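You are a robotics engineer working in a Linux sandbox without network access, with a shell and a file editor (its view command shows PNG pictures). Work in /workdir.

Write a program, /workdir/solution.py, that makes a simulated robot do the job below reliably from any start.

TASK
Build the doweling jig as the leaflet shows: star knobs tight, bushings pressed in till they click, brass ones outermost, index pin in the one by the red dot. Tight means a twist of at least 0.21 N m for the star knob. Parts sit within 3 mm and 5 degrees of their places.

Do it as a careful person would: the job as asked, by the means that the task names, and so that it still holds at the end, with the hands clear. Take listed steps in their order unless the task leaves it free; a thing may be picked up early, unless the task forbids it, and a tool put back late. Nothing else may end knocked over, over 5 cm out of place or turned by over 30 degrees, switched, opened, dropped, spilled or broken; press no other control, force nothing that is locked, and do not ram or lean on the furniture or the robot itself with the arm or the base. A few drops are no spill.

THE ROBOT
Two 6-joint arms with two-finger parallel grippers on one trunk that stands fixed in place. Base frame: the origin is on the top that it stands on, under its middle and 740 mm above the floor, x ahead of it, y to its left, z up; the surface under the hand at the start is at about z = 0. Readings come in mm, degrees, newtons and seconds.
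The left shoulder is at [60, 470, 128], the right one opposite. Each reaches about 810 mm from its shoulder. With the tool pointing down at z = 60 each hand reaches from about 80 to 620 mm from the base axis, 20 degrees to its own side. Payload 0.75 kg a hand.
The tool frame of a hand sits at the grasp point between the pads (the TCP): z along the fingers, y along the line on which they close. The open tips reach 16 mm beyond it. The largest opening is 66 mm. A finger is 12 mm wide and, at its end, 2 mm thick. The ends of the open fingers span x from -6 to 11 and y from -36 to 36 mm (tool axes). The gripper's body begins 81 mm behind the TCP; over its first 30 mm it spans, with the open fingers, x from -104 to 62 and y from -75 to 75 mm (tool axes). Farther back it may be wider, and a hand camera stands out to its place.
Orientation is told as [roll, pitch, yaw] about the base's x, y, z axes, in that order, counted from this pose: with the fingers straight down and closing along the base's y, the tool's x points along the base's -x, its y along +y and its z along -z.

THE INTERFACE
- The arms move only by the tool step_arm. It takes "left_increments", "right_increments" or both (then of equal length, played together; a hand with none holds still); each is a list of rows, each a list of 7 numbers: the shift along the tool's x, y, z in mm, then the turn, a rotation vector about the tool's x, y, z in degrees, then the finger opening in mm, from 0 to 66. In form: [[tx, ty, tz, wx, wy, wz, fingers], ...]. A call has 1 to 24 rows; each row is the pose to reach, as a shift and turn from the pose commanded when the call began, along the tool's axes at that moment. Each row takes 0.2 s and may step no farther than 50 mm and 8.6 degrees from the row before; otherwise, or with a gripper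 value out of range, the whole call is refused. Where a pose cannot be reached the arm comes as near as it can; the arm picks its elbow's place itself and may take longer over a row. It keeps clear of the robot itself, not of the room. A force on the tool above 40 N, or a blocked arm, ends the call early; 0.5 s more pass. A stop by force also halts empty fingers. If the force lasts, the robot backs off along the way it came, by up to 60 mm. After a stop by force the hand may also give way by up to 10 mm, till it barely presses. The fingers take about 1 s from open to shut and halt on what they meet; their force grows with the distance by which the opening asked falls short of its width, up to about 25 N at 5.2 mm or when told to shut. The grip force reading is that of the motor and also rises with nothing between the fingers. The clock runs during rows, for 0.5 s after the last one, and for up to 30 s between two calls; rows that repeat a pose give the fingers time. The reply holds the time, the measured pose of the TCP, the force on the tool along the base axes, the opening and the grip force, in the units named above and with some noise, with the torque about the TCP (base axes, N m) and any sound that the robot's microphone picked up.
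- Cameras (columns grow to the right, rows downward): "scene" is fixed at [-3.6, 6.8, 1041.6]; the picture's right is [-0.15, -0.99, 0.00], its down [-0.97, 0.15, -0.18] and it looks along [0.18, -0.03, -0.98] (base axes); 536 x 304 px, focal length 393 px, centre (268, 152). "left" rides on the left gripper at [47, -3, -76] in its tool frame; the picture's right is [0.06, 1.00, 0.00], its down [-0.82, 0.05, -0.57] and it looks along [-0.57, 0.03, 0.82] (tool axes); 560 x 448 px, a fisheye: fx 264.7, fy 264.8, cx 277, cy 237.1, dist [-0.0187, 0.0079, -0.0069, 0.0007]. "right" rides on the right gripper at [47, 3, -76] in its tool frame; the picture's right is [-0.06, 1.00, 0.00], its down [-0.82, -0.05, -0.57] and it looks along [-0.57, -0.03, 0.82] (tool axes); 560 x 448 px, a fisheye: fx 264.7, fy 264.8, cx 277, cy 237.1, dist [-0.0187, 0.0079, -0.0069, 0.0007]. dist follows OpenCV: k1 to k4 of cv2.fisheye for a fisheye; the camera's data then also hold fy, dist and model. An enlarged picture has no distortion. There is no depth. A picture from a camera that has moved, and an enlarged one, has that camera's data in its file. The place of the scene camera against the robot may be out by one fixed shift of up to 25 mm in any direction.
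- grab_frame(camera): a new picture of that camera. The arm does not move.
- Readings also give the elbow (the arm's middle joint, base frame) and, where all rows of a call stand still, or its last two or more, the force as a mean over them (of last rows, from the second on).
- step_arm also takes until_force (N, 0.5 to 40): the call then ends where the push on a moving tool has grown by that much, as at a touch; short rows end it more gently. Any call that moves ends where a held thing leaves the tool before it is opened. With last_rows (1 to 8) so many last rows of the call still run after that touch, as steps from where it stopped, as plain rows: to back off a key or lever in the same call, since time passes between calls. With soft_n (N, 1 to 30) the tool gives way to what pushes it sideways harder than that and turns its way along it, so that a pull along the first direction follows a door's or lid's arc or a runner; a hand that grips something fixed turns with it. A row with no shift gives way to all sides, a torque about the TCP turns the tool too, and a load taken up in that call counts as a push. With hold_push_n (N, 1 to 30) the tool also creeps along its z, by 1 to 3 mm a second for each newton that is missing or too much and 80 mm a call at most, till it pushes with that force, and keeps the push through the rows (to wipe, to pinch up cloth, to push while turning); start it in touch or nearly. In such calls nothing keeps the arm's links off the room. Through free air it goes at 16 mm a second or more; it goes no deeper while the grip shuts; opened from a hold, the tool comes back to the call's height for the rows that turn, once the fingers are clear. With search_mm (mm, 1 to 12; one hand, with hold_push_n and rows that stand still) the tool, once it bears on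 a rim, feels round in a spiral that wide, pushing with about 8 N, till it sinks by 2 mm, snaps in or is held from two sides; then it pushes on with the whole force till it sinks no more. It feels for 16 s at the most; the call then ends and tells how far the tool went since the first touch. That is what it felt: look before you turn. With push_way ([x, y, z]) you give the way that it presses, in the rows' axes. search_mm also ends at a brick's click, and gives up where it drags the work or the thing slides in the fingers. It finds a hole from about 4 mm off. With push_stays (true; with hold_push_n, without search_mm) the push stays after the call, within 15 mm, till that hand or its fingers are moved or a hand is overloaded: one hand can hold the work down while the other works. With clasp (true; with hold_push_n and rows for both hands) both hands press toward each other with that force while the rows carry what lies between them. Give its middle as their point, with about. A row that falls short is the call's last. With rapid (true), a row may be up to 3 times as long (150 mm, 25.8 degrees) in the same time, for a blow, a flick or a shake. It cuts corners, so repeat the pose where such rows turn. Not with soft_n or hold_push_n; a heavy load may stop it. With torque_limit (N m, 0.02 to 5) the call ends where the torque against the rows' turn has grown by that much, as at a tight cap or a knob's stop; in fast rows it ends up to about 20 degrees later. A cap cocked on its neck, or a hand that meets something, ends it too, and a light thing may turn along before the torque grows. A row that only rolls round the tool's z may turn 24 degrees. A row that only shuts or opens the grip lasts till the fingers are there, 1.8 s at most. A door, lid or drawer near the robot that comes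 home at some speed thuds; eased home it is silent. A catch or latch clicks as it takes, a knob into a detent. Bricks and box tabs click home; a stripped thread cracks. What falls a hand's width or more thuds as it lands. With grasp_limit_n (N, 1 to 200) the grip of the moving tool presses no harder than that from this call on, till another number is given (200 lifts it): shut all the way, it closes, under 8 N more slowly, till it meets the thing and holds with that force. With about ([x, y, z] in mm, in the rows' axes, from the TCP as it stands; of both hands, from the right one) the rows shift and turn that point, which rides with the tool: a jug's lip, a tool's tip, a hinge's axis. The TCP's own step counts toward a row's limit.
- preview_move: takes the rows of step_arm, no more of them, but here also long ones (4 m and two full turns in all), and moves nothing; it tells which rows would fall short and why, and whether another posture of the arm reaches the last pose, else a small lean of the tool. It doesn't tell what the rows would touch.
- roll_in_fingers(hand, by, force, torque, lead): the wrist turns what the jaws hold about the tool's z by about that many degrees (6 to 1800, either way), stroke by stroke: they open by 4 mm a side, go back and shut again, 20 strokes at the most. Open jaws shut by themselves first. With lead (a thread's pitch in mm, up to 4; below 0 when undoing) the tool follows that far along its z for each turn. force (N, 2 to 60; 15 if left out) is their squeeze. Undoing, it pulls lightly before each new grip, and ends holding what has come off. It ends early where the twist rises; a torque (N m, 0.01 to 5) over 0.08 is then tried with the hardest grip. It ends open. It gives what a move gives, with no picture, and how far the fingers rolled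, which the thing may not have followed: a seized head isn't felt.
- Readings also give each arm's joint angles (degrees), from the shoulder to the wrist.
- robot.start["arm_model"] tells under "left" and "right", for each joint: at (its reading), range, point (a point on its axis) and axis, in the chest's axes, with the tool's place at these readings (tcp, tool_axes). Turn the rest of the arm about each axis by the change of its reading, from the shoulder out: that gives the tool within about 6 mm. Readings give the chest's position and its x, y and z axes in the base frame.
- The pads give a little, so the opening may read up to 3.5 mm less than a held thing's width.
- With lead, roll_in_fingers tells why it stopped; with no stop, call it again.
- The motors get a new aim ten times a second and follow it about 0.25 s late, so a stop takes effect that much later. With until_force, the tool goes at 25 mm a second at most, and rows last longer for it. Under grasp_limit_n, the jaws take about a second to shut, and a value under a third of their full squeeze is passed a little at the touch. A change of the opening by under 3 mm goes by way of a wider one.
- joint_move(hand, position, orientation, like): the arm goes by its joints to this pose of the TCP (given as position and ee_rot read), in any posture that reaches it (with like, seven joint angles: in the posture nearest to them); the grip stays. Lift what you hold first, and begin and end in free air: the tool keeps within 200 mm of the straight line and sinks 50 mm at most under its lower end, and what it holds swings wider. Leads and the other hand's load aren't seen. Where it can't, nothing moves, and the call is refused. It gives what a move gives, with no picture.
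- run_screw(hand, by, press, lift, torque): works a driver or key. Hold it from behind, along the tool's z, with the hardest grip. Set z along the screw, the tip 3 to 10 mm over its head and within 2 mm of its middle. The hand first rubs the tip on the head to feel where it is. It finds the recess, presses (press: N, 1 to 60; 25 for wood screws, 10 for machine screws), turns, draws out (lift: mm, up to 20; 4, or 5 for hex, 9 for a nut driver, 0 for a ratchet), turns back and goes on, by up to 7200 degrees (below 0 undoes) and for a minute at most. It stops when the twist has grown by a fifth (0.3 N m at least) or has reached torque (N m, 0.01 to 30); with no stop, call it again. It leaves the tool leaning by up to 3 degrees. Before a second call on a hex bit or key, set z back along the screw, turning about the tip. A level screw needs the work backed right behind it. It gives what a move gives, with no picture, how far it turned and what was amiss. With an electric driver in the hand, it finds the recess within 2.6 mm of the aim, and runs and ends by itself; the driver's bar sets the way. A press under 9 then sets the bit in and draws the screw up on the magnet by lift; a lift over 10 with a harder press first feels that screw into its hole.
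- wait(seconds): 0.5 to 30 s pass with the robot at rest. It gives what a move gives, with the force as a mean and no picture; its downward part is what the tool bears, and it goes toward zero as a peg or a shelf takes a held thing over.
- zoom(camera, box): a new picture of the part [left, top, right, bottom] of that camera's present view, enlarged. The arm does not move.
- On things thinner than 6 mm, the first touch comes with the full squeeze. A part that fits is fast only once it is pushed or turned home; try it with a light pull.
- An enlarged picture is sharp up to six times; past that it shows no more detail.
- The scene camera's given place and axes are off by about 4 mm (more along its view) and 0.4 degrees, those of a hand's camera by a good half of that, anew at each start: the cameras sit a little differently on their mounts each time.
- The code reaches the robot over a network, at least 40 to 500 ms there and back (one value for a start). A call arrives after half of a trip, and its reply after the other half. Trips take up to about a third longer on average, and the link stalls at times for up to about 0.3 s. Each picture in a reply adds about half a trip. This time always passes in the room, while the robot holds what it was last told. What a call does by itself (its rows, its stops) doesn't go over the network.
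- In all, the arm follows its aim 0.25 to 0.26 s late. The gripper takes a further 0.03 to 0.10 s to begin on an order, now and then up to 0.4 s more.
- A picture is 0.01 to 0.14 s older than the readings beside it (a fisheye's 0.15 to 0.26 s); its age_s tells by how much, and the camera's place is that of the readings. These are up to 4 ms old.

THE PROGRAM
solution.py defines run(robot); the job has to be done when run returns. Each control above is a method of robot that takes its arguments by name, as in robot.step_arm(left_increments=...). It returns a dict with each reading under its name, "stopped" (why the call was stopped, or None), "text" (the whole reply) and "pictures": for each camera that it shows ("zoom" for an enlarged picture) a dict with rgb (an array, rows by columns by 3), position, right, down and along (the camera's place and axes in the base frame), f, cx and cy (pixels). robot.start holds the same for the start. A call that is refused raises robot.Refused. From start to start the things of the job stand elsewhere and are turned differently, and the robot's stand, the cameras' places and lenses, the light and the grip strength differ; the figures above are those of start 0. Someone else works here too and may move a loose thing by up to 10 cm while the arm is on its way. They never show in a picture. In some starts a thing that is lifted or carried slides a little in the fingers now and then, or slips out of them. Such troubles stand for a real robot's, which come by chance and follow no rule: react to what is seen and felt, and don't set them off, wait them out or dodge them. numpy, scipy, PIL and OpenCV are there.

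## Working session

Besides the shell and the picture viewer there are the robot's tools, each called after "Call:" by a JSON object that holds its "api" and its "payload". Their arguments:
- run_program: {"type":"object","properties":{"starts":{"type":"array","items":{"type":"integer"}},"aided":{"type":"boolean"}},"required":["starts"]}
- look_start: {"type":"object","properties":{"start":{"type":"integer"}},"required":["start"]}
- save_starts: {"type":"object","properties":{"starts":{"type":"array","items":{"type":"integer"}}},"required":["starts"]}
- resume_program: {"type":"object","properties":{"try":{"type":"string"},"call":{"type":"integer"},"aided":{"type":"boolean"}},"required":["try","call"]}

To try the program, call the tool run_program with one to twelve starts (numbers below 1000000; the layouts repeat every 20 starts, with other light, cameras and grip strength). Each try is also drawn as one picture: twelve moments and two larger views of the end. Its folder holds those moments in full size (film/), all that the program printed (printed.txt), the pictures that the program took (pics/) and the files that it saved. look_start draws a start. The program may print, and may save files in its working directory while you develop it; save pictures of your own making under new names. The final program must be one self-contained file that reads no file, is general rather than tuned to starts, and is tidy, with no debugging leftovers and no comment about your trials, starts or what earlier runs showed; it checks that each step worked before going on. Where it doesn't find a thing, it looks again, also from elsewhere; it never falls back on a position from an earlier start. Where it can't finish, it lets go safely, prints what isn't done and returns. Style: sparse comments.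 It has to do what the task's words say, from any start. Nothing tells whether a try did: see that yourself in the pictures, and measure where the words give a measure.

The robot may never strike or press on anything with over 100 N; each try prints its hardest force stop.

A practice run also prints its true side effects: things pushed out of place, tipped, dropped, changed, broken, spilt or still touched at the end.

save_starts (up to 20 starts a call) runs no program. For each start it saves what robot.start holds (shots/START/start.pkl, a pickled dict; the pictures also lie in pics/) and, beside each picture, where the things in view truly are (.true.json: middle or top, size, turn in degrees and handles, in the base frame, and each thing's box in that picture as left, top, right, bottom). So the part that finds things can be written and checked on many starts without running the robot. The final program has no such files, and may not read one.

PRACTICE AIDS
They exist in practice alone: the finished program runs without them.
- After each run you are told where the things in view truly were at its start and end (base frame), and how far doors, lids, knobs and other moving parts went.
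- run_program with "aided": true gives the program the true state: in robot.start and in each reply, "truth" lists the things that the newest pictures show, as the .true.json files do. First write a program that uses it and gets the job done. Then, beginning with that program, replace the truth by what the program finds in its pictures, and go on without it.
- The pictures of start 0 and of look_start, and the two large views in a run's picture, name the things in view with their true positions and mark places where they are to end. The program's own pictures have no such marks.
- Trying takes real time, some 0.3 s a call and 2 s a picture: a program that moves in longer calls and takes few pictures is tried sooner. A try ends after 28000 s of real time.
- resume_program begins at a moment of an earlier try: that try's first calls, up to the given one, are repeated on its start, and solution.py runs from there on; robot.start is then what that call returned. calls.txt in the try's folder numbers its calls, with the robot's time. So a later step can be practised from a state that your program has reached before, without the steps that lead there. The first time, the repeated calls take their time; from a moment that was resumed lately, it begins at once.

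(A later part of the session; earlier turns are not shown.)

```bash
cd /workdir && cat src/a_*.py src/b_*.py src/c_*.py
```

```text
"""Builds the doweling jig: plate, washers, star knobs, bushings, index pin."""
from dataclasses import dataclass
from itertools import pairwise, product

import cv2
import numpy as np
from scipy import ndimage
from scipy.spatial.transform import Rotation

UP = np.array([0.0, 0.0, 1.0])
TOOL_DOWN = np.diag([-1.0, 1.0, -1.0])
DEG = np.pi / 180


# ---------------------------------------------------------------- poses

def pose(p=(0, 0, 0), R=None):
    T = np.eye(4)
    T[:3, 3] = p
    if R is not None:
        T[:3, :3] = R
    return T


def inv(T):
    return pose(-T[:3, :3].T @ T[:3, 3], T[:3, :3].T)


def apply(T, X):
    return np.asarray(X, float) @ T[:3, :3].T + T[:3, 3]


def turn(v):
    return cv2.Rodrigues(np.asarray(v, float))[0]


def turn_of(R):
    return Rotation.from_matrix(R).as_rotvec()


def yawed(deg):
    return turn([0, 0, deg * DEG])


def yaw_of(T):
    return np.arctan2(T[1, 0], T[0, 0]) / DEG


def tilt_of(T):
    return np.arccos(np.clip(T[2, 2], -1, 1)) / DEG


def flat(x, y, z, yaw=0.0):
    return pose([x, y, z], yawed(yaw))


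def raised(T, mm):
    return pose([0, 0, mm]) @ T


def nudge(d):
    return pose(d[:3], turn(d[3:]))


def gap(A, B):
    """The shift and turn that lead from A to B, in A's axes."""
    D = inv(A) @ B
    return np.r_[D[:3, 3], turn_of(D[:3, :3])]


def wrap(deg, period=360):
    return (deg + period / 2) % period - period / 2


def unit(v):
    v = np.asarray(v, float)
    return v / np.maximum(np.linalg.norm(v, axis=-1, keepdims=True), 1e-12)


def skew(v):
    return np.array([[0, -v[2], v[1]], [v[2], 0, -v[0]], [-v[1], v[0], 0.0]])


def align(a, b):
    """The least turn that takes direction a to direction b."""
    axis = np.cross(unit(a), unit(b))
    return turn(unit(axis) * np.arctan2(np.linalg.norm(axis), unit(a) @ unit(b)))


def apart(A, B):
    return np.linalg.norm((A - B)[:2, 3])


def lack(value, least):
    return np.maximum(least - np.asarray(value), 0)


def ball(p, r):
    return np.asarray(p) + r * np.vstack([np.eye(3), -np.eye(3)])


# ---------------------------------------------------------------- shapes

class Shape:
    """Edges to look for and solids that hide them or stand in the way, in a part's own frame."""

    def __init__(self):
        self.lines, self.loops, self.barrels = [], [], []
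        self.boxes, self.drums = [], []

    def solid(self, lo, hi, at=np.eye(4)):
        self.boxes.append((np.array(lo, float), np.array(hi, float), inv(at)))
        return self

    def box(self, lx, ly, z0, z1):
        corners = [(-lx / 2, -ly / 2), (lx / 2, -ly / 2), (lx / 2, ly / 2), (-lx / 2, ly / 2)]
        for a, b in zip(corners, corners[1:] + corners[:1]):
            self.lines += [((*a, z1), (*b, z1)), ((*a, z0), (*b, z0)), ((*a, z0), (*a, z1))]
        return self.solid((*corners[0], z0), (*corners[2], z1))

    def drum(self, x, y, r, z0, z1):
        self.drums.append((np.array([x, y], float), r, z0, z1))
        return self

    def rim(self, x, y, z, r, lobes=0.0, smooth=False):
        """A level ring; a smooth one shows only where it is the outline."""
        self.loops.append((np.array([x, y, z], float), r, lobes, smooth))
        return self

    def lathe(self, x, y, profile, smooth=()):
        """A turned part, given as (radius, height) from its foot up."""
        for r, z in profile:
            self.rim(x, y, z, r, smooth=z in smooth)
        for (r0, z0), (r1, z1) in zip(profile, profile[1:]):
            if z1 > z0:
                self.drum(x, y, min(r0, r1), z0, z1)
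            if r0 == r1:
                self.barrels.append((np.array([x, y], float), r0, z0, z1))
        return self

    def edges(self, eye, step):
        """Points and tangents about `step` mm apart, as seen from `eye`."""
        lines = list(self.lines)
        for c, r, z0, z1 in self.barrels:
            d = eye[:2] - c
            if np.linalg.norm(d) > r > step / 5:
                half = np.arccos(r / np.linalg.norm(d))
                for a in np.arctan2(d[1], d[0]) + np.array([-half, half]):
                    p = c + r * np.array([np.cos(a), np.sin(a)])
                    lines.append(((*p, z0), (*p, z1)))
        X, T = [np.zeros((0, 3))], [np.zeros((0, 3))]
        for a, b in lines:
            a, b = np.array(a, float), np.array(b, float)
            n = max(1, int(np.linalg.norm(b - a) / step))
            X.append(a + (np.arange(n)[:, None] + 0.5) / n * (b - a))
            T.append(np.tile(unit(b - a), (n, 1)))
        for c, r, lobes, smooth in self.loops:
            a = np.linspace(0, 2 * np.pi, max(int(14 * min(r / step, 1)), int(2 * np.pi * r / step)), endpoint=False)
            a = a[:len(a) * (len(a) > 5)]
            if smooth:
                a = a[np.c_[np.cos(a), np.sin(a)] @ (eye - c)[:2] < r]
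            out, along = np.c_[np.cos(a), np.sin(a), 0 * a], np.c_[-np.sin(a), np.cos(a), 0 * a]
            radius = (r + lobes * np.cos(6 * a))[:, None]
            X.append(c + radius * out)
            T.append(unit(radius * along - (6 * lobes * np.sin(6 * a))[:, None] * out))
        return np.vstack(X), np.vstack(T)

    def cloud(self):
        """Points that mark out the shape."""
        rims = [c + r * yawed(a)[0] for c, r, _, _ in self.loops for a in range(0, 360, 60 if r > 7 else 120)]
        feet = [(*c, z0) for c, _, z0, _ in self.drums]
        edges = [p for a, b in self.lines for p in np.linspace(a, b, int(np.linalg.norm(np.subtract(a, b)) / 22) + 1)]
        return np.array(rims + feet + edges)

    def hides(self, eye, X, slack=0.15):
        """Which of the points X lie behind this shape's solids."""
        d = X - eye + 1e-9
        hidden = np.zeros(len(X), bool)
        for lo, hi, T in self.boxes:
            t0, t1 = ((side - apply(T, eye)) / (d @ T[:3, :3].T) for side in (lo + slack, hi - slack))
            enter, leave = np.minimum(t0, t1).max(1), np.maximum(t0, t1).min(1)
            hidden |= (enter < leave) & (enter < 1) & (leave > 0)
        for c, r, z0, z1 in self.drums:
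            o = eye[:2] - c
            a, b = (d[:, :2] ** 2).sum(1), d[:, :2] @ o
            root = np.sqrt(np.maximum(b * b - a * (o @ o - (r - slack) ** 2), 0))
            t0, t1 = (z0 + slack - eye[2]) / d[:, 2], (z1 - slack - eye[2]) / d[:, 2]
            enter = np.maximum((-b - root) / a, np.minimum(t0, t1))
            leave = np.minimum((-b + root) / a, np.maximum(t0, t1))
            hidden |= (enter < leave) & (enter < 1) & (leave > 0)
        return hidden

    def distance(self, X):
        """How far the points X lie outside the solids."""
        beyond = [np.maximum(lo - apply(T, X), apply(T, X) - hi) for lo, hi, T in self.boxes]
        beyond += [np.stack([np.linalg.norm(X[..., :2] - c, axis=-1) - r,
                             np.maximum(z0 - X[..., 2], X[..., 2] - z1)], -1) for c, r, z0, z1 in self.drums]
        return np.min([np.linalg.norm(np.maximum(b, 0), axis=-1) + np.minimum(b.max(-1), 0) for b in beyond], 0)


# A part's frame sits in the middle of its top face (the fence's: of its wood).
FENCE_H, STUD_H, STUD_X = 30.0, 22.5, 108.0
PLATE_H, STUD_Y, SEAT_Y, DOT_X = 12.0, 11.0, -16.5, -100.0
STEEL_X, BRASS_X = (-16.0, 16.0, -48.0, 48.0), (80.0, -80.0)
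HEAD_H, PIN_HEAD_H, PITCH = 9.0, 18.0, 1.25
PEGS_X, PEG_TOP = (-25.0, 25.0), 26.0
POCKETS = list(product((-75.0, -25.0, 25.0, 75.0), (-26.0, 26.0)))
TIP_Z, TIP_X, OPEN = 16.0, (9.1, -0.9), 66.0


@dataclass(eq=False)
class Kind:
    """A sort of part. It looks the same every `period` degrees (0: round), is gripped `depth` below its top,
    has to be drawn `draw` out of its store and meets its seat `entry` above its final place."""
    name: str
    shape: Shape
    height: float
    period: float = 0.0
    width: float = 0.0
    depth: float = 0.0
    draw: float = 8.0
    entry: float = 0.0
    offset: float = 3.5

    @property
    def opening(self):
        return min(1.3 * self.width + 6, OPEN)

    @property
    def big(self):
        return self.period >= 180

    def grip(self, lean):
        """The part's pose between fingers that lean by so many degrees against its axis."""
        pad = min(self.depth / 2, 4)
        return pose([self.offset, 0, TIP_Z - pad], turn([0, lean * DEG, 0]) @ TOOL_DOWN) @ pose([0, 0, self.depth - pad])


def fence_shape():
    shape = Shape().box(259.8, 35.8, 1 - FENCE_H, 0)
    for x in (-STUD_X, STUD_X):
        shape.lathe(x, 0, [(3.95, 0), (3.95, STUD_H - 1), (3.05, STUD_H)])
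    return shape


def plate_shape():
    shape = Shape().box(260, 58, -PLATE_H, 0).rim(DOT_X, SEAT_Y, 0, 5)
    for x in (-STUD_X, STUD_X):
        shape.rim(x, STUD_Y, 0, 4.3)
    for x in STEEL_X + BRASS_X:
        shape.rim(x, SEAT_Y, 0, 6.1)
    return shape


def knob_shape():
    shape = Shape().rim(0, 0, 0, 14.3, 1.08).rim(0, 0, -1.5, 16, 1.17, True).rim(0, 0, -11.4, 16, 1.17)
    return shape.drum(0, 0, 14.7, -11.4, -1.5).drum(0, 0, 13.2, -11.4, 0).drum(0, 0, 9, -24, -11.4)


def bushing_shape():
    profile = [(5.3, -21), (6, -20), (6, -HEAD_H), (8.5, -HEAD_H), (8.5, -0.8), (7.7, 0)]
    return Shape().lathe(0, 0, profile).rim(0, 0, 0, 5.0)


def pin_shape():
    profile = [(2.9, -47), (3.95, -46.2), (3.95, -PIN_HEAD_H), (7.5, 1 - PIN_HEAD_H), (7.5, -2.1), (6, 0)]
    return Shape().lathe(0, 0, profile, smooth=[-2.1])


def washer_shape():
    return Shape().lathe(0, 0, [(12, -3.7), (12, -0.4), (11.6, 0)], smooth=[-0.4]).rim(0, 0, 0, 4.38)


FENCE = Kind("fence", fence_shape(), FENCE_H, 180, width=36, depth=20)
PLATE = Kind("plate", plate_shape(), PLATE_H, 360, width=58, depth=10, draw=25, entry=STUD_H)
WASHER = Kind("washer", washer_shape(), 4, width=24, depth=5, entry=STUD_H - PLATE_H)
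KNOB = Kind("star knob", knob_shape(), 24, 60, width=30, depth=16, entry=STUD_H - PLATE_H - 4, offset=0)
BUSHING = Kind("bushing", bushing_shape(), 21, width=17, depth=7, draw=17, entry=PLATE_H)
PIN = Kind("index pin", pin_shape(), 47, width=15, depth=13, draw=36, entry=29)
BLOCK = Kind("bushing block", Shape().box(200, 100, -35.5, 0), 36, 180)
STAND = Kind("washer stand", Shape().box(90, 40, -10, 0), 10, 180)

# The leaflet leans back from its frame, which sits in the middle of its front edge.
SLOPE = pose(R=turn([0, 22 * DEG, 0]))
LEAFLET = Shape().solid((0, -210, 0), (60, 210, 286), SLOPE).solid((110, -210, 0), (193, 210, 120))
POLE = Shape().drum(0, 0, 48, 0, 55).drum(-4, 0, 36, 0, 115).solid((-90, -20, 110), (10, 20, 420))
ARM_BASE = Shape().drum(0, 0, 108, 0, 22).drum(0, 0, 68, 0, 150).solid((-200, -60, 0), (0, 60, 60))


def finger_lines(opening, side):
    """The outline of a fingertip as its own hand's camera sees it: flank, end, inner edge."""
    y = side * opening / 2
    front, back = np.array([TIP_X[0], y, TIP_Z]), np.array([TIP_X[1], y, TIP_Z])
    heel = front + [0, side * 1.9, 0]
    flank, inner = np.array([0.197, side * 0.444, -1]), np.array([-0.349, side * 0.097, -1])
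    return [(heel + 22 * flank, heel + 1.5 * flank), (front - [0.7, 0, 0], back + [0.7, 0, 0]),
            (back + 1.5 * inner, back + 35 * inner)]


def finger_shape(opening):
    shape = Shape()
    shape.lines = finger_lines(opening, -1) + finger_lines(opening, 1)
    return shape


def behind_fingers(eye, X, opening):
    """Which points, in the tool's frame, the fingers cover."""
    rays = unit(X - eye)
    hidden = np.zeros(len(X), bool)
    for side in (-1, 1):
        inside = np.array([3, side * (opening / 2 + 3), 0]) - eye
        normals = [unit(np.cross(a - eye, b - eye)) for a, b in finger_lines(opening, side)]
        flank, end, inner = (rays @ normal * np.sign(inside @ normal) > -0.006 for normal in normals)
        hidden |= (flank | (rays @ [-0.82, 0, -0.57] > 0.02)) & end & inner
    return hidden


def hand_cloud(opening):
    """Points on the fingers and on the gripper's body, in the tool's frame."""
    fingers = [(x, side * y, TIP_Z - s) for s in (0, 6, 13, 22, 34, 50, 70) for side in (-1, 1)
               for x in np.linspace(TIP_X[1] - 0.35 * min(s, 50), TIP_X[0] + 0.2 * s, 3)
               for y in (opening / 2, opening / 2 + 2 + 0.45 * min(s, 60))]
    body = [(x, y, z) for x in np.linspace(-104, 62, 8) for y in np.linspace(-75, 75, 7) for z in (-81, -125)
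            if x in (-104, 62) or abs(y) == 75]
    wrist = [(x, y, z) for x in (-45, 45) for y in (-45, 45) for z in (-170, -220)]
    return np.array(fingers + body + wrist + [(60, 0, -70)])


# ---------------------------------------------------------------- pictures

class View:
    """One picture with its lens."""

    def __init__(self, picture):
        self.rgb = np.ascontiguousarray(picture["rgb"], dtype=np.uint8)
        self.h, self.w = self.rgb.shape[:2]
        U, _, Vt = np.linalg.svd(np.column_stack([picture[k] for k in ("right", "down", "along")]))
        self.stated = pose(picture["position"], U @ Vt)
        self.f = np.array([picture["f"], picture.get("fy", picture["f"])], float)
        self.c = np.array([picture["cx"], picture["cy"]], float) - 0.5
        self.dist = picture["dist"] if picture.get("model") == "fisheye" else None
        self.tones = np.sqrt(self.rgb.astype(np.float32) + 8)
        self._maps = None
        self.arm, self.q, self.opening, self.white = None, None, 0.0, np.ones(3)

    def bend(self, angle):
        a2, k = angle * angle, self.dist
        return 1 + a2 * (k[0] + a2 * (k[1] + a2 * (k[2] + a2 * k[3])))

    def project(self, X):
        if self.dist is None:
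            return X[..., :2] / np.maximum(X[..., 2:], 1e-3) * self.f + self.c
        r = np.maximum(np.hypot(X[..., 0], X[..., 1]), 1e-9)
        angle = np.minimum(np.arctan2(r, X[..., 2]), 1.5)
        return X[..., :2] * (angle * self.bend(angle) / r)[..., None] * self.f + self.c

    def rays(self, uv):
        m = (np.asarray(uv, float) - self.c) / self.f
        if self.dist is None:
            return unit(np.concatenate([m, np.ones_like(m[..., :1])], -1))
        r = np.maximum(np.linalg.norm(m, axis=-1), 1e-9)
        angle = r
        for _ in range(6):
            angle = r / self.bend(angle)
        return np.concatenate([m * (np.sin(angle) / r)[..., None], np.cos(angle)[..., None]], -1)

    def shows(self, uv, margin=4):
        inside = (uv > margin).all(-1) & (uv < [self.w - 1 - margin, self.h - 1 - margin]).all(-1)
        if self.dist is not None:
            inside &= np.linalg.norm(uv - self.c, axis=-1) < 1.02 * self.f[0]
        return inside

    def sample(self, image, uv):
        uv = uv.astype(np.float32)
        return cv2.remap(image, uv[..., 0], uv[..., 1], cv2.INTER_LINEAR, borderMode=cv2.BORDER_REPLICATE)

    def colours(self):
        """Brightness, yellowness and redness, with the camera's cast taken out."""
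        rgb = cv2.GaussianBlur(self.rgb.astype(np.float32), (0, 0), 0.8)
        burnt = np.clip((rgb.min(2, keepdims=True) - 215) / 35, 0, 1)
        r, g, b = np.moveaxis(rgb / self.white ** (1 - burnt), 2, 0).astype(np.float32)
        yellow = (g - b) / (g + b + 20)
        return (r + g + b) / 3, yellow, (r - g) / (r + g + 20) - np.maximum(yellow, 0)

    def edge_maps(self):
        """How surely each pixel lies on a sharp edge, for eight directions of its normal."""
        if self._maps is None:
            fine, soft = (cv2.GaussianBlur(self.tones, (0, 0), s) for s in (0.9, 3.5))
            gx, gy = (cv2.Sobel(fine - 0.7 * soft, cv2.CV_32F, *d, scale=1 / 8) for d in ((1, 0), (0, 1)))
            xx, xy, yy = (gx * gx).sum(2), (gx * gy).sum(2), (gy * gy).sum(2)
            size = np.sqrt(xx + yy)
            normal = np.arctan2(2 * xy, xx - yy)
            strength = size * size / (size * size + (2.5 * np.median(size) + 0.03) ** 2)
            strength *= size > 0.75 * cv2.dilate(size, np.ones((3, 3), np.uint8))
            self._maps = np.stack([strength * np.maximum(np.cos(normal - k * np.pi / 4), 0) ** 2
                                   for k in range(8)]).astype(np.float32)
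        return self._maps

    def nearest_edges(self, uv, normal, reach):
        """Offset, contrast and polarity of the best edge within `reach` pixels along each normal."""
        s = np.arange(-reach - 2, reach + 2.01, 0.5)
        along = normal[:, ::-1] * [-1, 1]
        grid = uv[:, None] + s[None, :, None] * normal[:, None]
        profile = sum(self.sample(self.tones, grid + k * along[:, None]) for k in (-1.2, 0, 1.2)) / 3
        slope = 2 * ndimage.gaussian_filter1d(profile, 1.4, axis=1, order=1, mode="nearest")
        size = np.linalg.norm(slope, axis=2)
        peak = (size[:, 1:-1] >= size[:, :-2]) & (size[:, 1:-1] > size[:, 2:]) & (abs(s[1:-1]) <= reach)
        merit = peak * size[:, 1:-1] / (size[:, 1:-1] + 0.5) * np.exp(-0.5 * (s[1:-1] / reach) ** 2)
        i, k = np.arange(len(uv)), merit.argmax(1) + 1
        a, b, c = size[i, k - 1], size[i, k], size[i, k + 1]
        offset = s[k] + 0.25 * np.clip((a - c) / np.minimum(a - 2 * b + c, -1e-9), -2, 2)
        return offset, b * (merit.max(1) > 0), np.sign(slope[i, k].sum(1))


class Outline:
    """A shape's visible edges in one view, for a guess of its pose in the camera's frame."""

    def __init__(self, view, shape, T, hidden, spacing=7.0):
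        eye = inv(T)[:3, 3]
        X, along = shape.edges(eye, max(spacing * np.linalg.norm(eye) / view.f[0], 0.4))
        inside = apply(T, X)
        keep = (inside[:, 2] > 10) & view.shows(view.project(inside)) & ~shape.hides(eye, X) & ~hidden(inside)
        keep &= np.linalg.norm(np.cross(unit(X - eye), along), axis=1) > 0.15
        self.X, inside = X[keep], inside[keep]
        self.uv = view.project(inside)
        t = unit(view.project(apply(T, self.X + 0.05 * along[keep])) - self.uv)
        self.normal = t[:, ::-1] * [1, -1]
        steps = np.diag([1e-2] * 3 + [1e-4] * 3)
        self.flow = np.stack([(view.project(apply(T @ nudge(d), self.X)) - self.uv) / d.sum() for d in steps], -1)
        self.J = np.einsum("ni,nij->nj", self.normal, self.flow)
        # The few points on a bar's ends count as much as the many on its sides.
        across = unit(self.J[:, :2])
        share = ((across @ np.linalg.inv(across.T @ across + 5 * np.eye(2))) * across).sum(1) + 1e-9
        self.share = share / max(share.sum(), 1e-9)


def likely_poses(view, outline, T, cov, count):
    """Tries the outline at all places that `cov` allows and gives the best few."""
    pick = np.searchsorted(np.cumsum(outline.share), (np.arange(110) + 0.5) / 110)
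    uv, normal, flow = outline.uv[pick], outline.normal[pick], outline.flow[pick]
    root = np.linalg.cholesky(cov + 1e-12 * np.eye(6))
    _, sizes, modes = np.linalg.svd((flow @ root).reshape(-1, 6) / np.sqrt(len(uv)), full_matrices=False)
    cell, nodes = 1.0, np.zeros((1, 0))
    while np.prod(np.maximum(5 * sizes / cell, 1)) > 40000:
        cell *= 1.08
    for size in np.maximum(sizes, 1e-6):
        steps = np.arange(-int(3.4 * size / cell), 3.4 * size / cell) * cell / size
        nodes = np.c_[np.repeat(nodes, len(steps), 0), np.tile(steps, len(nodes))]
        nodes = nodes[(nodes ** 2).sum(1) < 12]
    moves = nodes @ modes @ root.T
    blot = np.ones((2 * int(cell * 0.65) + 1,) * 2, np.uint8)
    maps = np.stack([cv2.dilate(m, blot) for m in view.edge_maps()])
    maps -= maps.mean(0) * 0.8
    maps[:, [0, -1]] = maps[:, :, [0, -1]] = 0.1
    way = np.rint(np.arctan2(normal[:, 1], normal[:, 0]) / (np.pi / 8)).astype(int) % 8
    u = np.clip(np.rint(uv[:, 0] + moves @ flow[:, 0].T), 0, view.w - 1).astype(np.int32)
    v = np.clip(np.rint(uv[:, 1] + moves @ flow[:, 1].T), 0, view.h - 1).astype(np.int32)
    score = maps[way, v, u].mean(1) - 0.004 * (nodes ** 2).sum(1)
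    poses, least = [], score.max() - 0.12
    while len(poses) < count and score.max() > least:
        poses.append(T @ nudge(moves[score.argmax()]))
        score[np.linalg.norm((nodes - nodes[score.argmax()]) * sizes, axis=1) < 1.5 * cell + 0.8] = -9
    return poses, max(2.5, 1.6 * cell)


class Fit:
    """A shape pulled onto the picture's edges, held back by what was known of its pose."""

    def __init__(self, view, shape, T, prior, cov, hidden, reach, expected):
        self.T, self.quality, self.count, self.surprise, self.merit = T, 0.0, 0, 0.0, 0.0
        hold = np.zeros((7, 7))
        hold[:6, :6] = np.linalg.inv(cov + 1e-12 * np.eye(6))
        hold[6, 6] = 1 / 0.25 ** 2
        for reach in [r for r in reach * 0.65 ** np.arange(8) if r > 2] + [2.0, 2.0]:
            outline = Outline(view, shape, self.T, hidden)
            if len(outline.uv) < 12:
                return
            offset, contrast, polarity = view.nearest_edges(outline.uv, outline.normal, reach)
            # The seventh unknown is how far glare moves all edges toward their dark side.
            J = np.c_[outline.J, polarity]
            trust = np.clip((contrast - 0.05) / 0.3, 0, 1) * min(1, 60 / len(J)) / 0.4 ** 2
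            back, d = np.r_[gap(self.T, prior), 0], np.zeros(7)
            for k in range(8):
                weight = trust / (1 + ((offset - J @ d) / max(0.6 * reach * 0.75 ** k, 0.7)) ** 2) ** 2
                H, b = J.T @ (weight[:, None] * J), J.T @ (weight * offset)
                d = np.linalg.solve(H + hold, b + hold @ back)
            self.T = self.T @ nudge(d[:6])
        b, glare = b - H[:, :6] @ d[:6], H[6, 6] + hold[6, 6]
        self.H = H[:6, :6] - np.outer(H[:6, 6], H[6, :6]) / glare
        self.b = b[:6] - H[:6, 6] * b[6] / glare
        self.X, self.count = outline.X, len(J)
        self.met = (abs(offset - J @ d) < 0.9) * np.clip((contrast - 0.05) / 0.15, 0, 1)
        self.quality = self.met @ outline.share
        back = gap(self.T, prior)
        self.surprise = back @ hold[:6, :6] @ back
        self.merit = self.quality * min(1, self.count / expected) ** 0.5 - 0.003 * self.surprise

    def bears_out(self, least):
        return self.quality >= least and self.surprise < 30


def best_fit(view, shape, T, cov, hidden, spread=None):
    outline = Outline(view, shape, T, hidden)
    if len(outline.uv) < 12:
        return None
    poses, reach = likely_poses(view, outline, T, cov if spread is None else spread, 5)
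    fits = [Fit(view, shape, start, T, cov, hidden, reach, len(outline.uv)) for start in poses]
    return max(fits, key=lambda fit: fit.merit)
```

```bash
cd /workdir && cat src/d_*.py src/e_*.py src/f_*.py
```

```text
# ---------------------------------------------------------------- what is known

SLOTS = 25


def doubt(mm, deg):
    return np.diag(np.r_[np.broadcast_to(mm, 3), np.broadcast_to(deg, 3) * DEG] ** 2)


def adjoint(T):
    A = np.zeros((6, 6))
    A[:3, :3] = A[3:, 3:] = T[:3, :3]
    A[:3, 3:] = skew(T[:3, 3]) @ T[:3, :3]
    return A


class Frame:
    """A pose, with how it depends on the unknowns."""

    def __init__(self, T, J=None):
        self.T, self.J = T, np.zeros((6, 6 * SLOTS)) if J is None else J

    def __matmul__(self, other):
        other = other if isinstance(other, Frame) else Frame(other)
        return Frame(self.T @ other.T, adjoint(inv(other.T)) @ self.J + other.J)

    def inverse(self):
        return Frame(inv(self.T), -adjoint(self.T) @ self.J)


class Belief:
    """One Kalman filter over the arms' errors and the parts' poses."""

    def __init__(self):
        self.value, self.rows = {}, {}
        self.P = np.zeros((6 * SLOTS, 6 * SLOTS))

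    def pick(self, key):
        return np.eye(6, 6 * SLOTS, self.rows[key].start)

    def frame(self, key):
        return Frame(self.value[key], self.pick(key))

    def set(self, key, frame, noise):
        frame = frame if isinstance(frame, Frame) else Frame(frame)
        rows = self.rows.setdefault(key, slice(6 * len(self.rows), 6 * len(self.rows) + 6))
        cross = frame.J @ self.P
        self.P[rows], self.P[:, rows] = cross, cross.T
        self.P[rows, rows] = cross @ frame.J.T + noise
        self.value[key] = frame.T

    def loosen(self, key, noise):
        self.P[self.rows[key], self.rows[key]] += noise

    def fade(self, key, kept, noise):
        value = nudge(kept * gap(np.eye(4), self.value[key]))
        self.set(key, Frame(value, kept * self.pick(key)), (1 - kept * kept) * noise)

    def cov(self, frame):
        return frame.J @ self.P @ frame.J.T

    def observe(self, predict, T, H, b, noise):
        """Takes in a measured pose T with information H and gradient b."""
        before, dx = dict(self.value), np.zeros(len(self.P))
        for _ in range(3):
            frame = predict()
            gain = self.P @ frame.J.T @ np.linalg.inv(np.eye(6) + H @ (self.cov(frame) + noise))
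            dx = gain @ (b + H @ (gap(frame.T, T) + frame.J @ dx))
            for key, value in before.items():
                d = dx[self.rows[key]]
                self.value[key] = value + d if value.ndim == 1 else value @ nudge(d)
        self.P -= gain @ H @ frame.J @ self.P
        self.P = (self.P + self.P.T) / 2


class Part:
    """A thing whose pose is kept against what carries it: the table, a hand or another part."""

    def __init__(self, belief, kind, name):
        self.belief, self.kind, self.shape, self.name = belief, kind, kind.shape, name
        self.parent, self.known, self.last = None, False, None

    def frame(self):
        own = self.belief.frame(self)
        return self.parent.frame() @ own if self.parent else own

    @property
    def T(self):
        return self.frame().T

    @property
    def local(self):
        return self.belief.value[self]

    @property
    def root(self):
        """The part that has to move for this one to move."""
        return self.parent.root if isinstance(self.parent, Part) else self

    @property
    def placed(self):
        return self.known and self.root.known

    def cloud(self):
        return apply(self.T, self.shape.cloud())

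    def put(self, parent, T, noise):
        self.parent, self.known = parent, True
        self.belief.set(self, T, noise)

    def hand_to(self, parent, noise):
        self.put(parent, parent.frame().inverse() @ self.frame() if parent else self.frame(), noise)

    def turn(self, deg):
        """Names another of its like sides the front."""
        self.put(self.parent, self.belief.frame(self) @ flat(0, 0, 0, deg), 0)

    def lose(self):
        if self.known:
            self.last = self.T
            self.hand_to(None, doubt(1, 1))
        self.known = False

    def loosen(self, mm, deg):
        self.belief.loosen(self, doubt(mm, deg))

    def rests(self):
        """Takes in that the part stands upright on the table."""
        T = self.T
        level = pose([*T[:2, 3], self.kind.height], align(T[:3, 2], UP) @ T[:3, :3])
        H = np.diag([0, 0, 1 / 0.2 ** 2, 1 / (0.1 * DEG) ** 2, 1 / (0.1 * DEG) ** 2, 0])
        self.belief.observe(self.frame, level, H, np.zeros(6), 0)


# ---------------------------------------------------------------- arms

JOINTS = [0, 1, 3, 4, 5, 6]
UPPER_ARM, FOREARM, HAND = 305.9, 300.0, 199.8
JOINT_STIFFNESS = np.array([8.0, 8.0, 8.0, 3.0, 3.0, 3.0]) / DEG


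class Trouble(Exception):
    """A step that did not go as it should."""


def facing(p, heading):
    return pose(p, yawed(heading) @ TOOL_DOWN)


def lean_and_heading(T):
    lean = align(-UP, T[:3, 2])
    return turn_of(lean), yaw_of(lean.T @ T[:3, :3] @ TOOL_DOWN)


class Arm:
    """One arm: where its tool truly is, and moves that allow for the joints' friction."""

    def __init__(self, cell, side):
        self.cell, self.belief, self.side = cell, cell.belief, side
        start = cell.robot.start
        model = start["arm_model"][side]
        chest = pose(start["chest position"], np.array(start["chest axes"]).T)
        self.zero = np.array(model["at"])[JOINTS] * DEG
        self.range = np.array(model["range"])[JOINTS] * DEG
        self.points = apply(chest, np.array(model["point"])[JOINTS])
        self.axes = unit(np.array(model["axis"])[JOINTS] @ chest[:3, :3].T)
        U, _, Vt = np.linalg.svd(np.array(model["tool_axes"]).T)
        self.tip = chest @ pose(model["tcp"], U @ Vt)
        self.shoulder = self.points[1]
        self.fisheye = View(start["pictures"][side])
        self.mount = inv(self.stated(start)) @ self.fisheye.stated
        knuckles = np.vstack([self.fisheye.rgb[280:330, u:u + 40].reshape(-1, 3) for u in (20, 500)]).mean(0) + 1
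        self.white = knuckles / knuckles.mean()
        self.belief.set((side, "base"), pose(self.shoulder), doubt([8, 6, 3], [0.4, 0.4, 0.01]))
        self.belief.set((side, "joints"), np.zeros(6), np.diag(np.array([1, 0.5, 0.5, 2.7, 2.7, 2.7]) * DEG) ** 2)
        self.belief.set((side, "mount"), self.mount, doubt([2, 2, 3], 0.3))
        self.belief.set((side, "flex"), np.eye(4), doubt(0.4, 0.08))
        self.q, self.asked, self.held, self.parked = self.zero, OPEN, None, False
        self.read(start)
        self.forget_command()

    def chain(self, q):
        """The tool's pose for these joint angles, and its Jacobian in the tool's axes."""
        T, points, axes = np.eye(4), [], []
        for p, a, angle in zip(self.points, self.axes, q - self.zero):
            points.append(apply(T, p))
            axes.append(T[:3, :3] @ a)
            R = turn(a * angle)
            T = T @ pose(p - R @ p, R)
        T, axes = T @ self.tip, np.array(axes)
        return T, np.hstack([np.cross(axes, T[:3, 3] - points) @ T[:3, :3], axes @ T[:3, :3]]).T

    def solve(self, T, q):
        for _ in range(25):
            now, J = self.chain(q)
            step = np.linalg.solve(J, gap(now, T))
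            q = q + step * min(1, 0.3 / max(abs(step).max(), 1e-9))
            if abs(step).max() < 1e-4:
                return q
        raise Trouble(f"the {self.side} arm cannot reach {T[:3, 3].round()}")

    def stated(self, reply):
        R = Rotation.from_euler("xyz", reply[self.side + "_ee_rot"], degrees=True).as_matrix()
        return pose(reply[self.side + "_position"], R @ TOOL_DOWN)

    def read(self, reply):
        self.opening = reply[self.side + "_gripper_width"]
        self.force = np.array(reply[self.side + "_contact_force"])
        self.twist = abs(reply[self.side + "_moment"] @ self.stated(reply)[:3, 2])
        self.arrive(self.stated(reply), np.array(reply[self.side + "_joint angles"])[JOINTS] * DEG)

    def arrive(self, stated, near):
        way = gap(self.chain(self.q)[0], stated)
        kept = np.exp(-np.linalg.norm(way[:3]) / 250 - np.linalg.norm(way[3:]) / (80 * DEG))
        self.belief.fade((self.side, "flex"), kept, doubt(0.4, 0.08))
        self.belief.set((self.side, "noise"), np.eye(4), doubt(0.12, 0.05))
        self.q = self.solve(stated, near)

    def frame(self, q=None):
        belief, side = self.belief, self.side
        T, J = self.chain((self.q if q is None else q) + belief.value[side, "joints"])
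        links = Frame(pose(-self.shoulder) @ T, J @ belief.pick((side, "joints")))
        return belief.frame((side, "base")) @ links @ belief.frame((side, "flex")) @ belief.frame((side, "noise"))

    @property
    def T(self):
        return self.frame().T

    def camera(self, q=None):
        return self.frame(q) @ self.belief.frame((self.side, "mount"))

    def joints_for(self, T, near):
        value, side = self.belief.value, self.side
        links = pose(self.shoulder) @ inv(value[side, "base"]) @ T @ inv(value[side, "flex"])
        return self.solve(links, near + value[side, "joints"]) - value[side, "joints"]

    def dead_band(self, q):
        """How far each joint's command leads it when it turns down or up."""
        reach = np.linalg.norm((self.chain(q)[0][:3, 3] - self.shoulder)[:2])
        lifting = np.clip(1.0 + (reach - 240) / 270, 0.9, 2.3)
        return (np.array([-0.14, -lifting, -0.9, -0.13, -0.15, -0.17]) * DEG,
                np.array([0.14, -0.3, 0.0, 0.13, 0.15, 0.17]) * DEG)

    def forget_command(self):
        self.command, self.strained = self.q + np.mean(self.dead_band(self.q), 0), False

    def bearing(self, p):
        return np.arctan2(p[1] - self.shoulder[1], p[0] - self.shoulder[0]) / DEG

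    def roll(self, T):
        return wrap(lean_and_heading(T)[1] - self.bearing(T[:3, 3]))

    def posture(self, T):
        """The elbow's place, the wrist's distance from the shoulder, and the wrist's bend and roll."""
        wrist = apply(T, [0, 0, -HAND]) - self.shoulder
        far = np.linalg.norm(wrist)
        rise = np.arcsin(wrist[2] / far) + np.arccos(min((UPPER_ARM ** 2 + far ** 2 - FOREARM ** 2) / (2 * UPPER_ARM * far), 1))
        elbow = UPPER_ARM * (np.cos(rise) * unit(wrist * [1, 1, 0]) + np.sin(rise) * UP)
        x, y, z = unit(wrist - elbow) @ T[:3, :3]
        return elbow + self.shoulder, far, np.arccos(z) / DEG, np.arctan2(y, -x) / DEG

    def slack(self, T):
        """How far the pose keeps from the limits of the arm, and the elbow from the wall."""
        elbow, far, bend, _ = self.posture(T)
        return min(596 - far, far - 150, 3 * (120 - bend), 3 * (bend - 15), elbow[1] - self.cell.wall - 62)

    def eased(self, T):
        """T, leant toward or away from the shoulder as far as these limits ask."""
        axis = np.cross(unit((T[:3, 3] - self.shoulder) * [1, 1, 0]), UP)
        leant = (pose(T[:3, 3], turn(axis * deg * DEG) @ T[:3, :3]) for deg in sorted(range(-45, 46), key=abs))
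        return next((other for other in leant if self.slack(other) >= 0), T)

    def line(self, A, B, step=15.0):
        """Poses from A to B that turn the way the wrist can."""
        a, b = (np.r_[T[:3, 3], lean_and_heading(T)[0] / DEG, self.bearing(T[:3, 3]) + self.roll(T)] for T in (A, B))
        n = int(max(np.linalg.norm((b - a)[:3]), 3 * np.linalg.norm((b - a)[3:])) / step) + 2
        return [pose(x[:3], turn(x[3:6] * DEG) @ yawed(x[6]) @ TOOL_DOWN) for x in np.linspace(a, b, n)]

    def play(self, joints, opening=None, push=0.0, touching=False, rest=1, **options):
        """One call through these joint angles; `push` (N) bears down without bending the wrist away."""
        self.asked = self.asked if opening is None else float(np.clip(opening, 0, OPEN))
        joints, lag = np.array([self.q, *joints]), self.command - self.q
        origin, rows, way = inv(self.chain(self.command)[0]), [], np.zeros(6)
        for k, q in enumerate(joints[1:], 1):
            low, high = self.dead_band(q)
            change = q - joints[k - 1]
            change = np.where(abs(change) > 0.04 * DEG, change, joints[-1] - joints[k - 1])
            way = np.where(abs(change) > 0.06 * DEG, np.sign(change), way)
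            lag = np.where(way > 0, high, np.where(way < 0, low, np.clip(lag, low, high) if self.strained else lag))
            T, J = self.chain(q)
            command = q + lag + J[:3].T @ (T[:3, :3].T @ -UP) * push / 1000 / JOINT_STIFFNESS
            step = gap(np.eye(4), origin @ self.chain(command)[0])
            rows.append([*map(float, step[:3]), *map(float, step[3:] / DEG), self.asked])
        reply = self.cell.call("step_arm", **{self.side + "_increments": rows + rows[-1:] * rest}, **options)
        self.command, self.strained = command, touching or push > 0
        if reply["stopped"] or "hold_push_n" in options:
            self.forget_command()
        elif not self.strained:
            moved = (way != 0) & (np.ptp(joints, axis=0) > 0.3 * DEG)
            self.command = command + moved * np.array([0.4, 0.6, 0.6, 0.4, 0.4, 0.4]) * (self.q + lag - command)
        return reply

    def follow(self, path, pace=36.0, **options):
        """Along a path at `pace` mm a row at the most, easing in and out."""
        steps = np.array([gap(A, B) for A, B in zip(path, path[1:])])
        rows = np.maximum(np.linalg.norm(steps[:, :3], axis=1) / pace, np.linalg.norm(steps[:, 3:], axis=1) / (7 * DEG))
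        marks = np.r_[0, np.cumsum(rows + 1e-9)]
        calls = int(marks[-1] / 19.5) + 1
        for begin in np.arange(calls) * marks[-1] / calls:
            n = int(np.ceil(marks[-1] / calls + min(2, 2 * marks[-1])))
            speed = np.minimum(1, np.minimum(np.arange(1, n + 1), np.arange(n, 0, -1)) / 3)
            joints = [self.q]
            for x in np.interp(begin + np.cumsum(speed) / speed.sum() * marks[-1] / calls, marks, range(len(path))):
                i = min(int(x), len(steps) - 1)
                joints.append(self.joints_for(path[i] @ nudge(steps[i] * (x - i)), joints[-1]))
            reply = self.play(joints[1:], **options)
            if reply["stopped"]:
                raise Trouble(f"the {self.side} arm {reply['stopped']}")

    def go(self, T, pace=36.0, **options):
        self.follow(self.line(self.T, T), pace, **options)

    def rise(self, mm, pace=12.0, **options):
        self.go(self.eased(raised(self.T, mm)), pace, **options)

    def short_of(self, T, mm):
        """The pose from which the shoulder alone lowers the tool onto T."""
        axis = np.cross(UP, unit((T[:3, 3] - self.shoulder) * [1, 1, 0]))
        R = turn(-axis * mm / np.linalg.norm((T[:3, 3] - self.shoulder)[:2]))
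        return pose(self.shoulder - R @ self.shoulder, R) @ T

    def to_go(self, T, tip):
        """The turns of shoulder and wrist that bring a point of the tool to where it lies at T."""
        joints = [1, 3, 4, 5]
        J = (adjoint(pose(-np.asarray(tip, float))) @ self.chain(self.q)[1])[[0, 1, 2, 5]][:, joints]
        change = np.zeros(6)
        change[joints] = np.linalg.solve(J, gap(self.T @ pose(tip), T @ pose(tip))[[0, 1, 2, 5]])
        return change

    def aim(self, T, tip, mm=0.35, deg=3.0, tries=5):
        """Sets the wrist so that the shoulder alone leads to T. The joints stick, so small turns take a run-up."""
        for attempt in range(tries + 1):
            change = self.to_go(T, tip) * [0, 0, 0, 1, 1, 1]
            change *= abs(change) > np.r_[np.full(5, mm / (HAND + tip[2])), deg * DEG]
            if not change.any() or attempt == tries:
                return not change.any()
            back = np.sign(change) * np.maximum(0.7 * DEG - abs(change), 0)
            self.play([self.q - back] * 2 * bool(back.any()) + [self.q + (change - back) / 2, self.q + change])

    def dip(self, T, tip, **options):
        change = self.to_go(T, tip) * [0, 1, 0, 0, 0, 0]
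        n = int(abs(change[1]) / (0.25 * DEG)) + 1
        return self.play([self.q + change * k / n for k in range(1, n + 1)][-20:], **options)

    def wiggle(self, T, tip, mm):
        """Feels round T in a spiral, bearing down lightly."""
        spiral = [pose(mm * min(k / 14, 1) * yawed(k * 45)[0]) @ T for k in range(1, 22)]
        self.play([self.q + self.to_go(step, tip) * [0, 0, 0, 1, 1, 1] for step in spiral + [T]], push=3)

    def spin(self, deg, rate=24.0, lead=0.0, wait=0, **options):
        """Rolls the last joint alone, clockwise as seen from above, after `wait` rows for the fingers."""
        n = int(np.ceil(abs(deg) / rate))
        shares = [0.0] * wait + [k / n for k in range(1, n + 1)] + [1.0]
        rows = [[0.0, 0.0, float(lead * s), 0.0, 0.0, float(deg * s), self.asked] for s in shares]
        reply = self.cell.call("step_arm", **{self.side + "_increments": rows}, **options)
        self.command = self.command + np.eye(6)[5] * deg * DEG * self.chain(self.q)[1][5, 5]
        self.command = self.solve(self.chain(self.command)[0] @ pose([0, 0, lead]), self.command)
        if reply["stopped"]:
            self.forget_command()
        return reply

    def fingers(self, opening):
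        self.asked = float(np.clip(opening, 0, OPEN))
        self.cell.call("step_arm", **{self.side + "_increments": [[0.0] * 6 + [self.asked]] * 2})

    def grips(self, kind):
        return -3.5 < self.opening - kind.width < 4.5


# ---------------------------------------------------------------- the cell

NUDGED = doubt([4, 4, 0.05], [0.02, 0.02, 3])
SLID = doubt([2.5, 0.4, 2.5], [1.5, 7, 3])
EXACT, FAIR, ROUGH = doubt(0.1, 0.03), doubt(0.5, 0.15), doubt(1.5, 0.4)


class Cell:
    """The robot, its cameras and the parts."""

    def __init__(self, robot):
        self.robot, self.belief, self.parts = robot, Belief(), []
        self.left, self.right = self.arms = [Arm(self, side) for side in ("left", "right")]
        self.fixtures = [(POLE, np.eye(4))] + [(ARM_BASE, flat(*arm.shoulder[:2], 0)) for arm in self.arms]
        self.wall, self.clicks = self.right.shoulder[1] - 85, 0

    def add(self, kind, name=None):
        self.parts.append(Part(self.belief, kind, name or kind.name))
        return self.parts[-1]

    def solids(self, skip=()):
        return self.fixtures + [(part.shape, part.T) for part in self.parts if part.placed and part not in skip]

    def call(self, name, **arguments):
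        try:
            reply = getattr(self.robot, name)(**arguments)
        except self.robot.Refused as refusal:
            raise Trouble(f"{name} was refused: {refusal}") from refusal
        if "left_position" in reply:
            for arm in self.arms:
                arm.read(reply)
            heard = reply["text"].partition("heard:")[2].partition("\n")[0]
            self.clicks += "snap" in heard or "click" in heard
        return reply

    def picture(self, arm, around=None):
        """A picture from a hand: the whole view, or one enlarged to hold these points."""
        if around is None:
            view = View(self.call("grab_frame", camera=arm.side)["pictures"][arm.side])
        else:
            lens = arm.fisheye
            uv = lens.project(apply(inv(arm.camera().T), around))
            half = np.clip(np.ptp(uv, axis=0).max() / 2 + 12, 48, 200)
            middle = np.clip((uv.min(0) + uv.max(0)) / 2, half, np.array([lens.w, lens.h]) - half)
            box = [int(x) for x in (*(middle - half), *(middle + half))]
            view = View(self.call("zoom", camera=arm.side, box=box)["pictures"]["zoom"])
        arm.arrive(view.stated @ inv(arm.mount), arm.q)
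        view.arm, view.q, view.white = arm, arm.q, arm.white
        view.opening = arm.opening + (1.5 if arm.held else 0)
        return view

    def screen(self, view, skip=(), slack=-0.3):
        """A test for points, in the camera's frame, that the fingers or other things cover."""
        camera, mount = view.arm.camera(view.q).T, self.belief.value[view.arm.side, "mount"]
        others = [(shape, inv(T) @ camera) for shape, T in self.solids(skip)]

        def hidden(X):
            covered = behind_fingers(mount[:3, 3], apply(mount, X), view.opening)
            for shape, T in others:
                covered |= shape.hides(T[:3, 3], apply(T, X), slack)
            return covered
        return hidden

    def take_in(self, view, part, fit, noise=EXACT):
        self.belief.observe(lambda: view.arm.camera(view.q).inverse() @ part.frame(), fit.T, fit.H, fit.b, noise)

    def match(self, view, part, upset=None, least=0.5, noise=EXACT):
        """Refines a part's pose, allowing for an `upset` of it. False: it isn't there; None: it is out of view."""
        guess, hidden = view.arm.camera(view.q).inverse() @ part.frame(), self.screen(view, [part])
        cov = self.belief.cov(guess) + doubt(0.23, 0.04) + noise
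        fit = best_fit(view, part.shape, guess.T, cov, hidden)
        if fit is None:
            return None
        if upset is not None and (fit.quality < 0.88 or fit.surprise > 15):
            moves = guess.J[:, self.belief.rows[part.root]]
            other = best_fit(view, part.shape, guess.T, cov + moves @ upset @ moves.T, hidden)
            if other.bears_out(least) and other.merit > fit.merit + 0.05:
                self.belief.loosen(part.root, upset)
                fit = other
        if fit.bears_out(least):
            self.take_in(view, part, fit, noise)
        return fit.bears_out(least)

    def trial(self, view, kind, guess, noise, aimed, skip=()):
        """Fits a shape at a guessed frame whose bearing in this view is good to `aimed` mm."""
        seen = view.arm.camera(view.q).inverse() @ guess
        cov = self.belief.cov(seen) + noise
        ray, H = unit(inv(seen.T)[:3, 3]), np.zeros((6, 6))
        H[:3, :3] = (np.eye(3) - np.outer(ray, ray)) / aimed ** 2
        return best_fit(view, kind.shape, seen.T, cov, self.screen(view, skip), np.linalg.inv(np.linalg.inv(cov) + H))

    def find_fingers(self, view):
        """Learns from the fingertips how the camera sits on its hand."""
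        def predict():
            return self.belief.frame((view.arm.side, "mount")).inverse()
        guess = predict()
        fit = best_fit(view, finger_shape(view.opening), guess.T, self.belief.cov(guess) + doubt(0.2, 0.05),
                       lambda X: np.zeros(len(X), bool))
        if fit is not None and fit.bears_out(0.5):
            self.belief.observe(predict, fit.T, fit.H, fit.b, doubt(0.25, 0.3))
```

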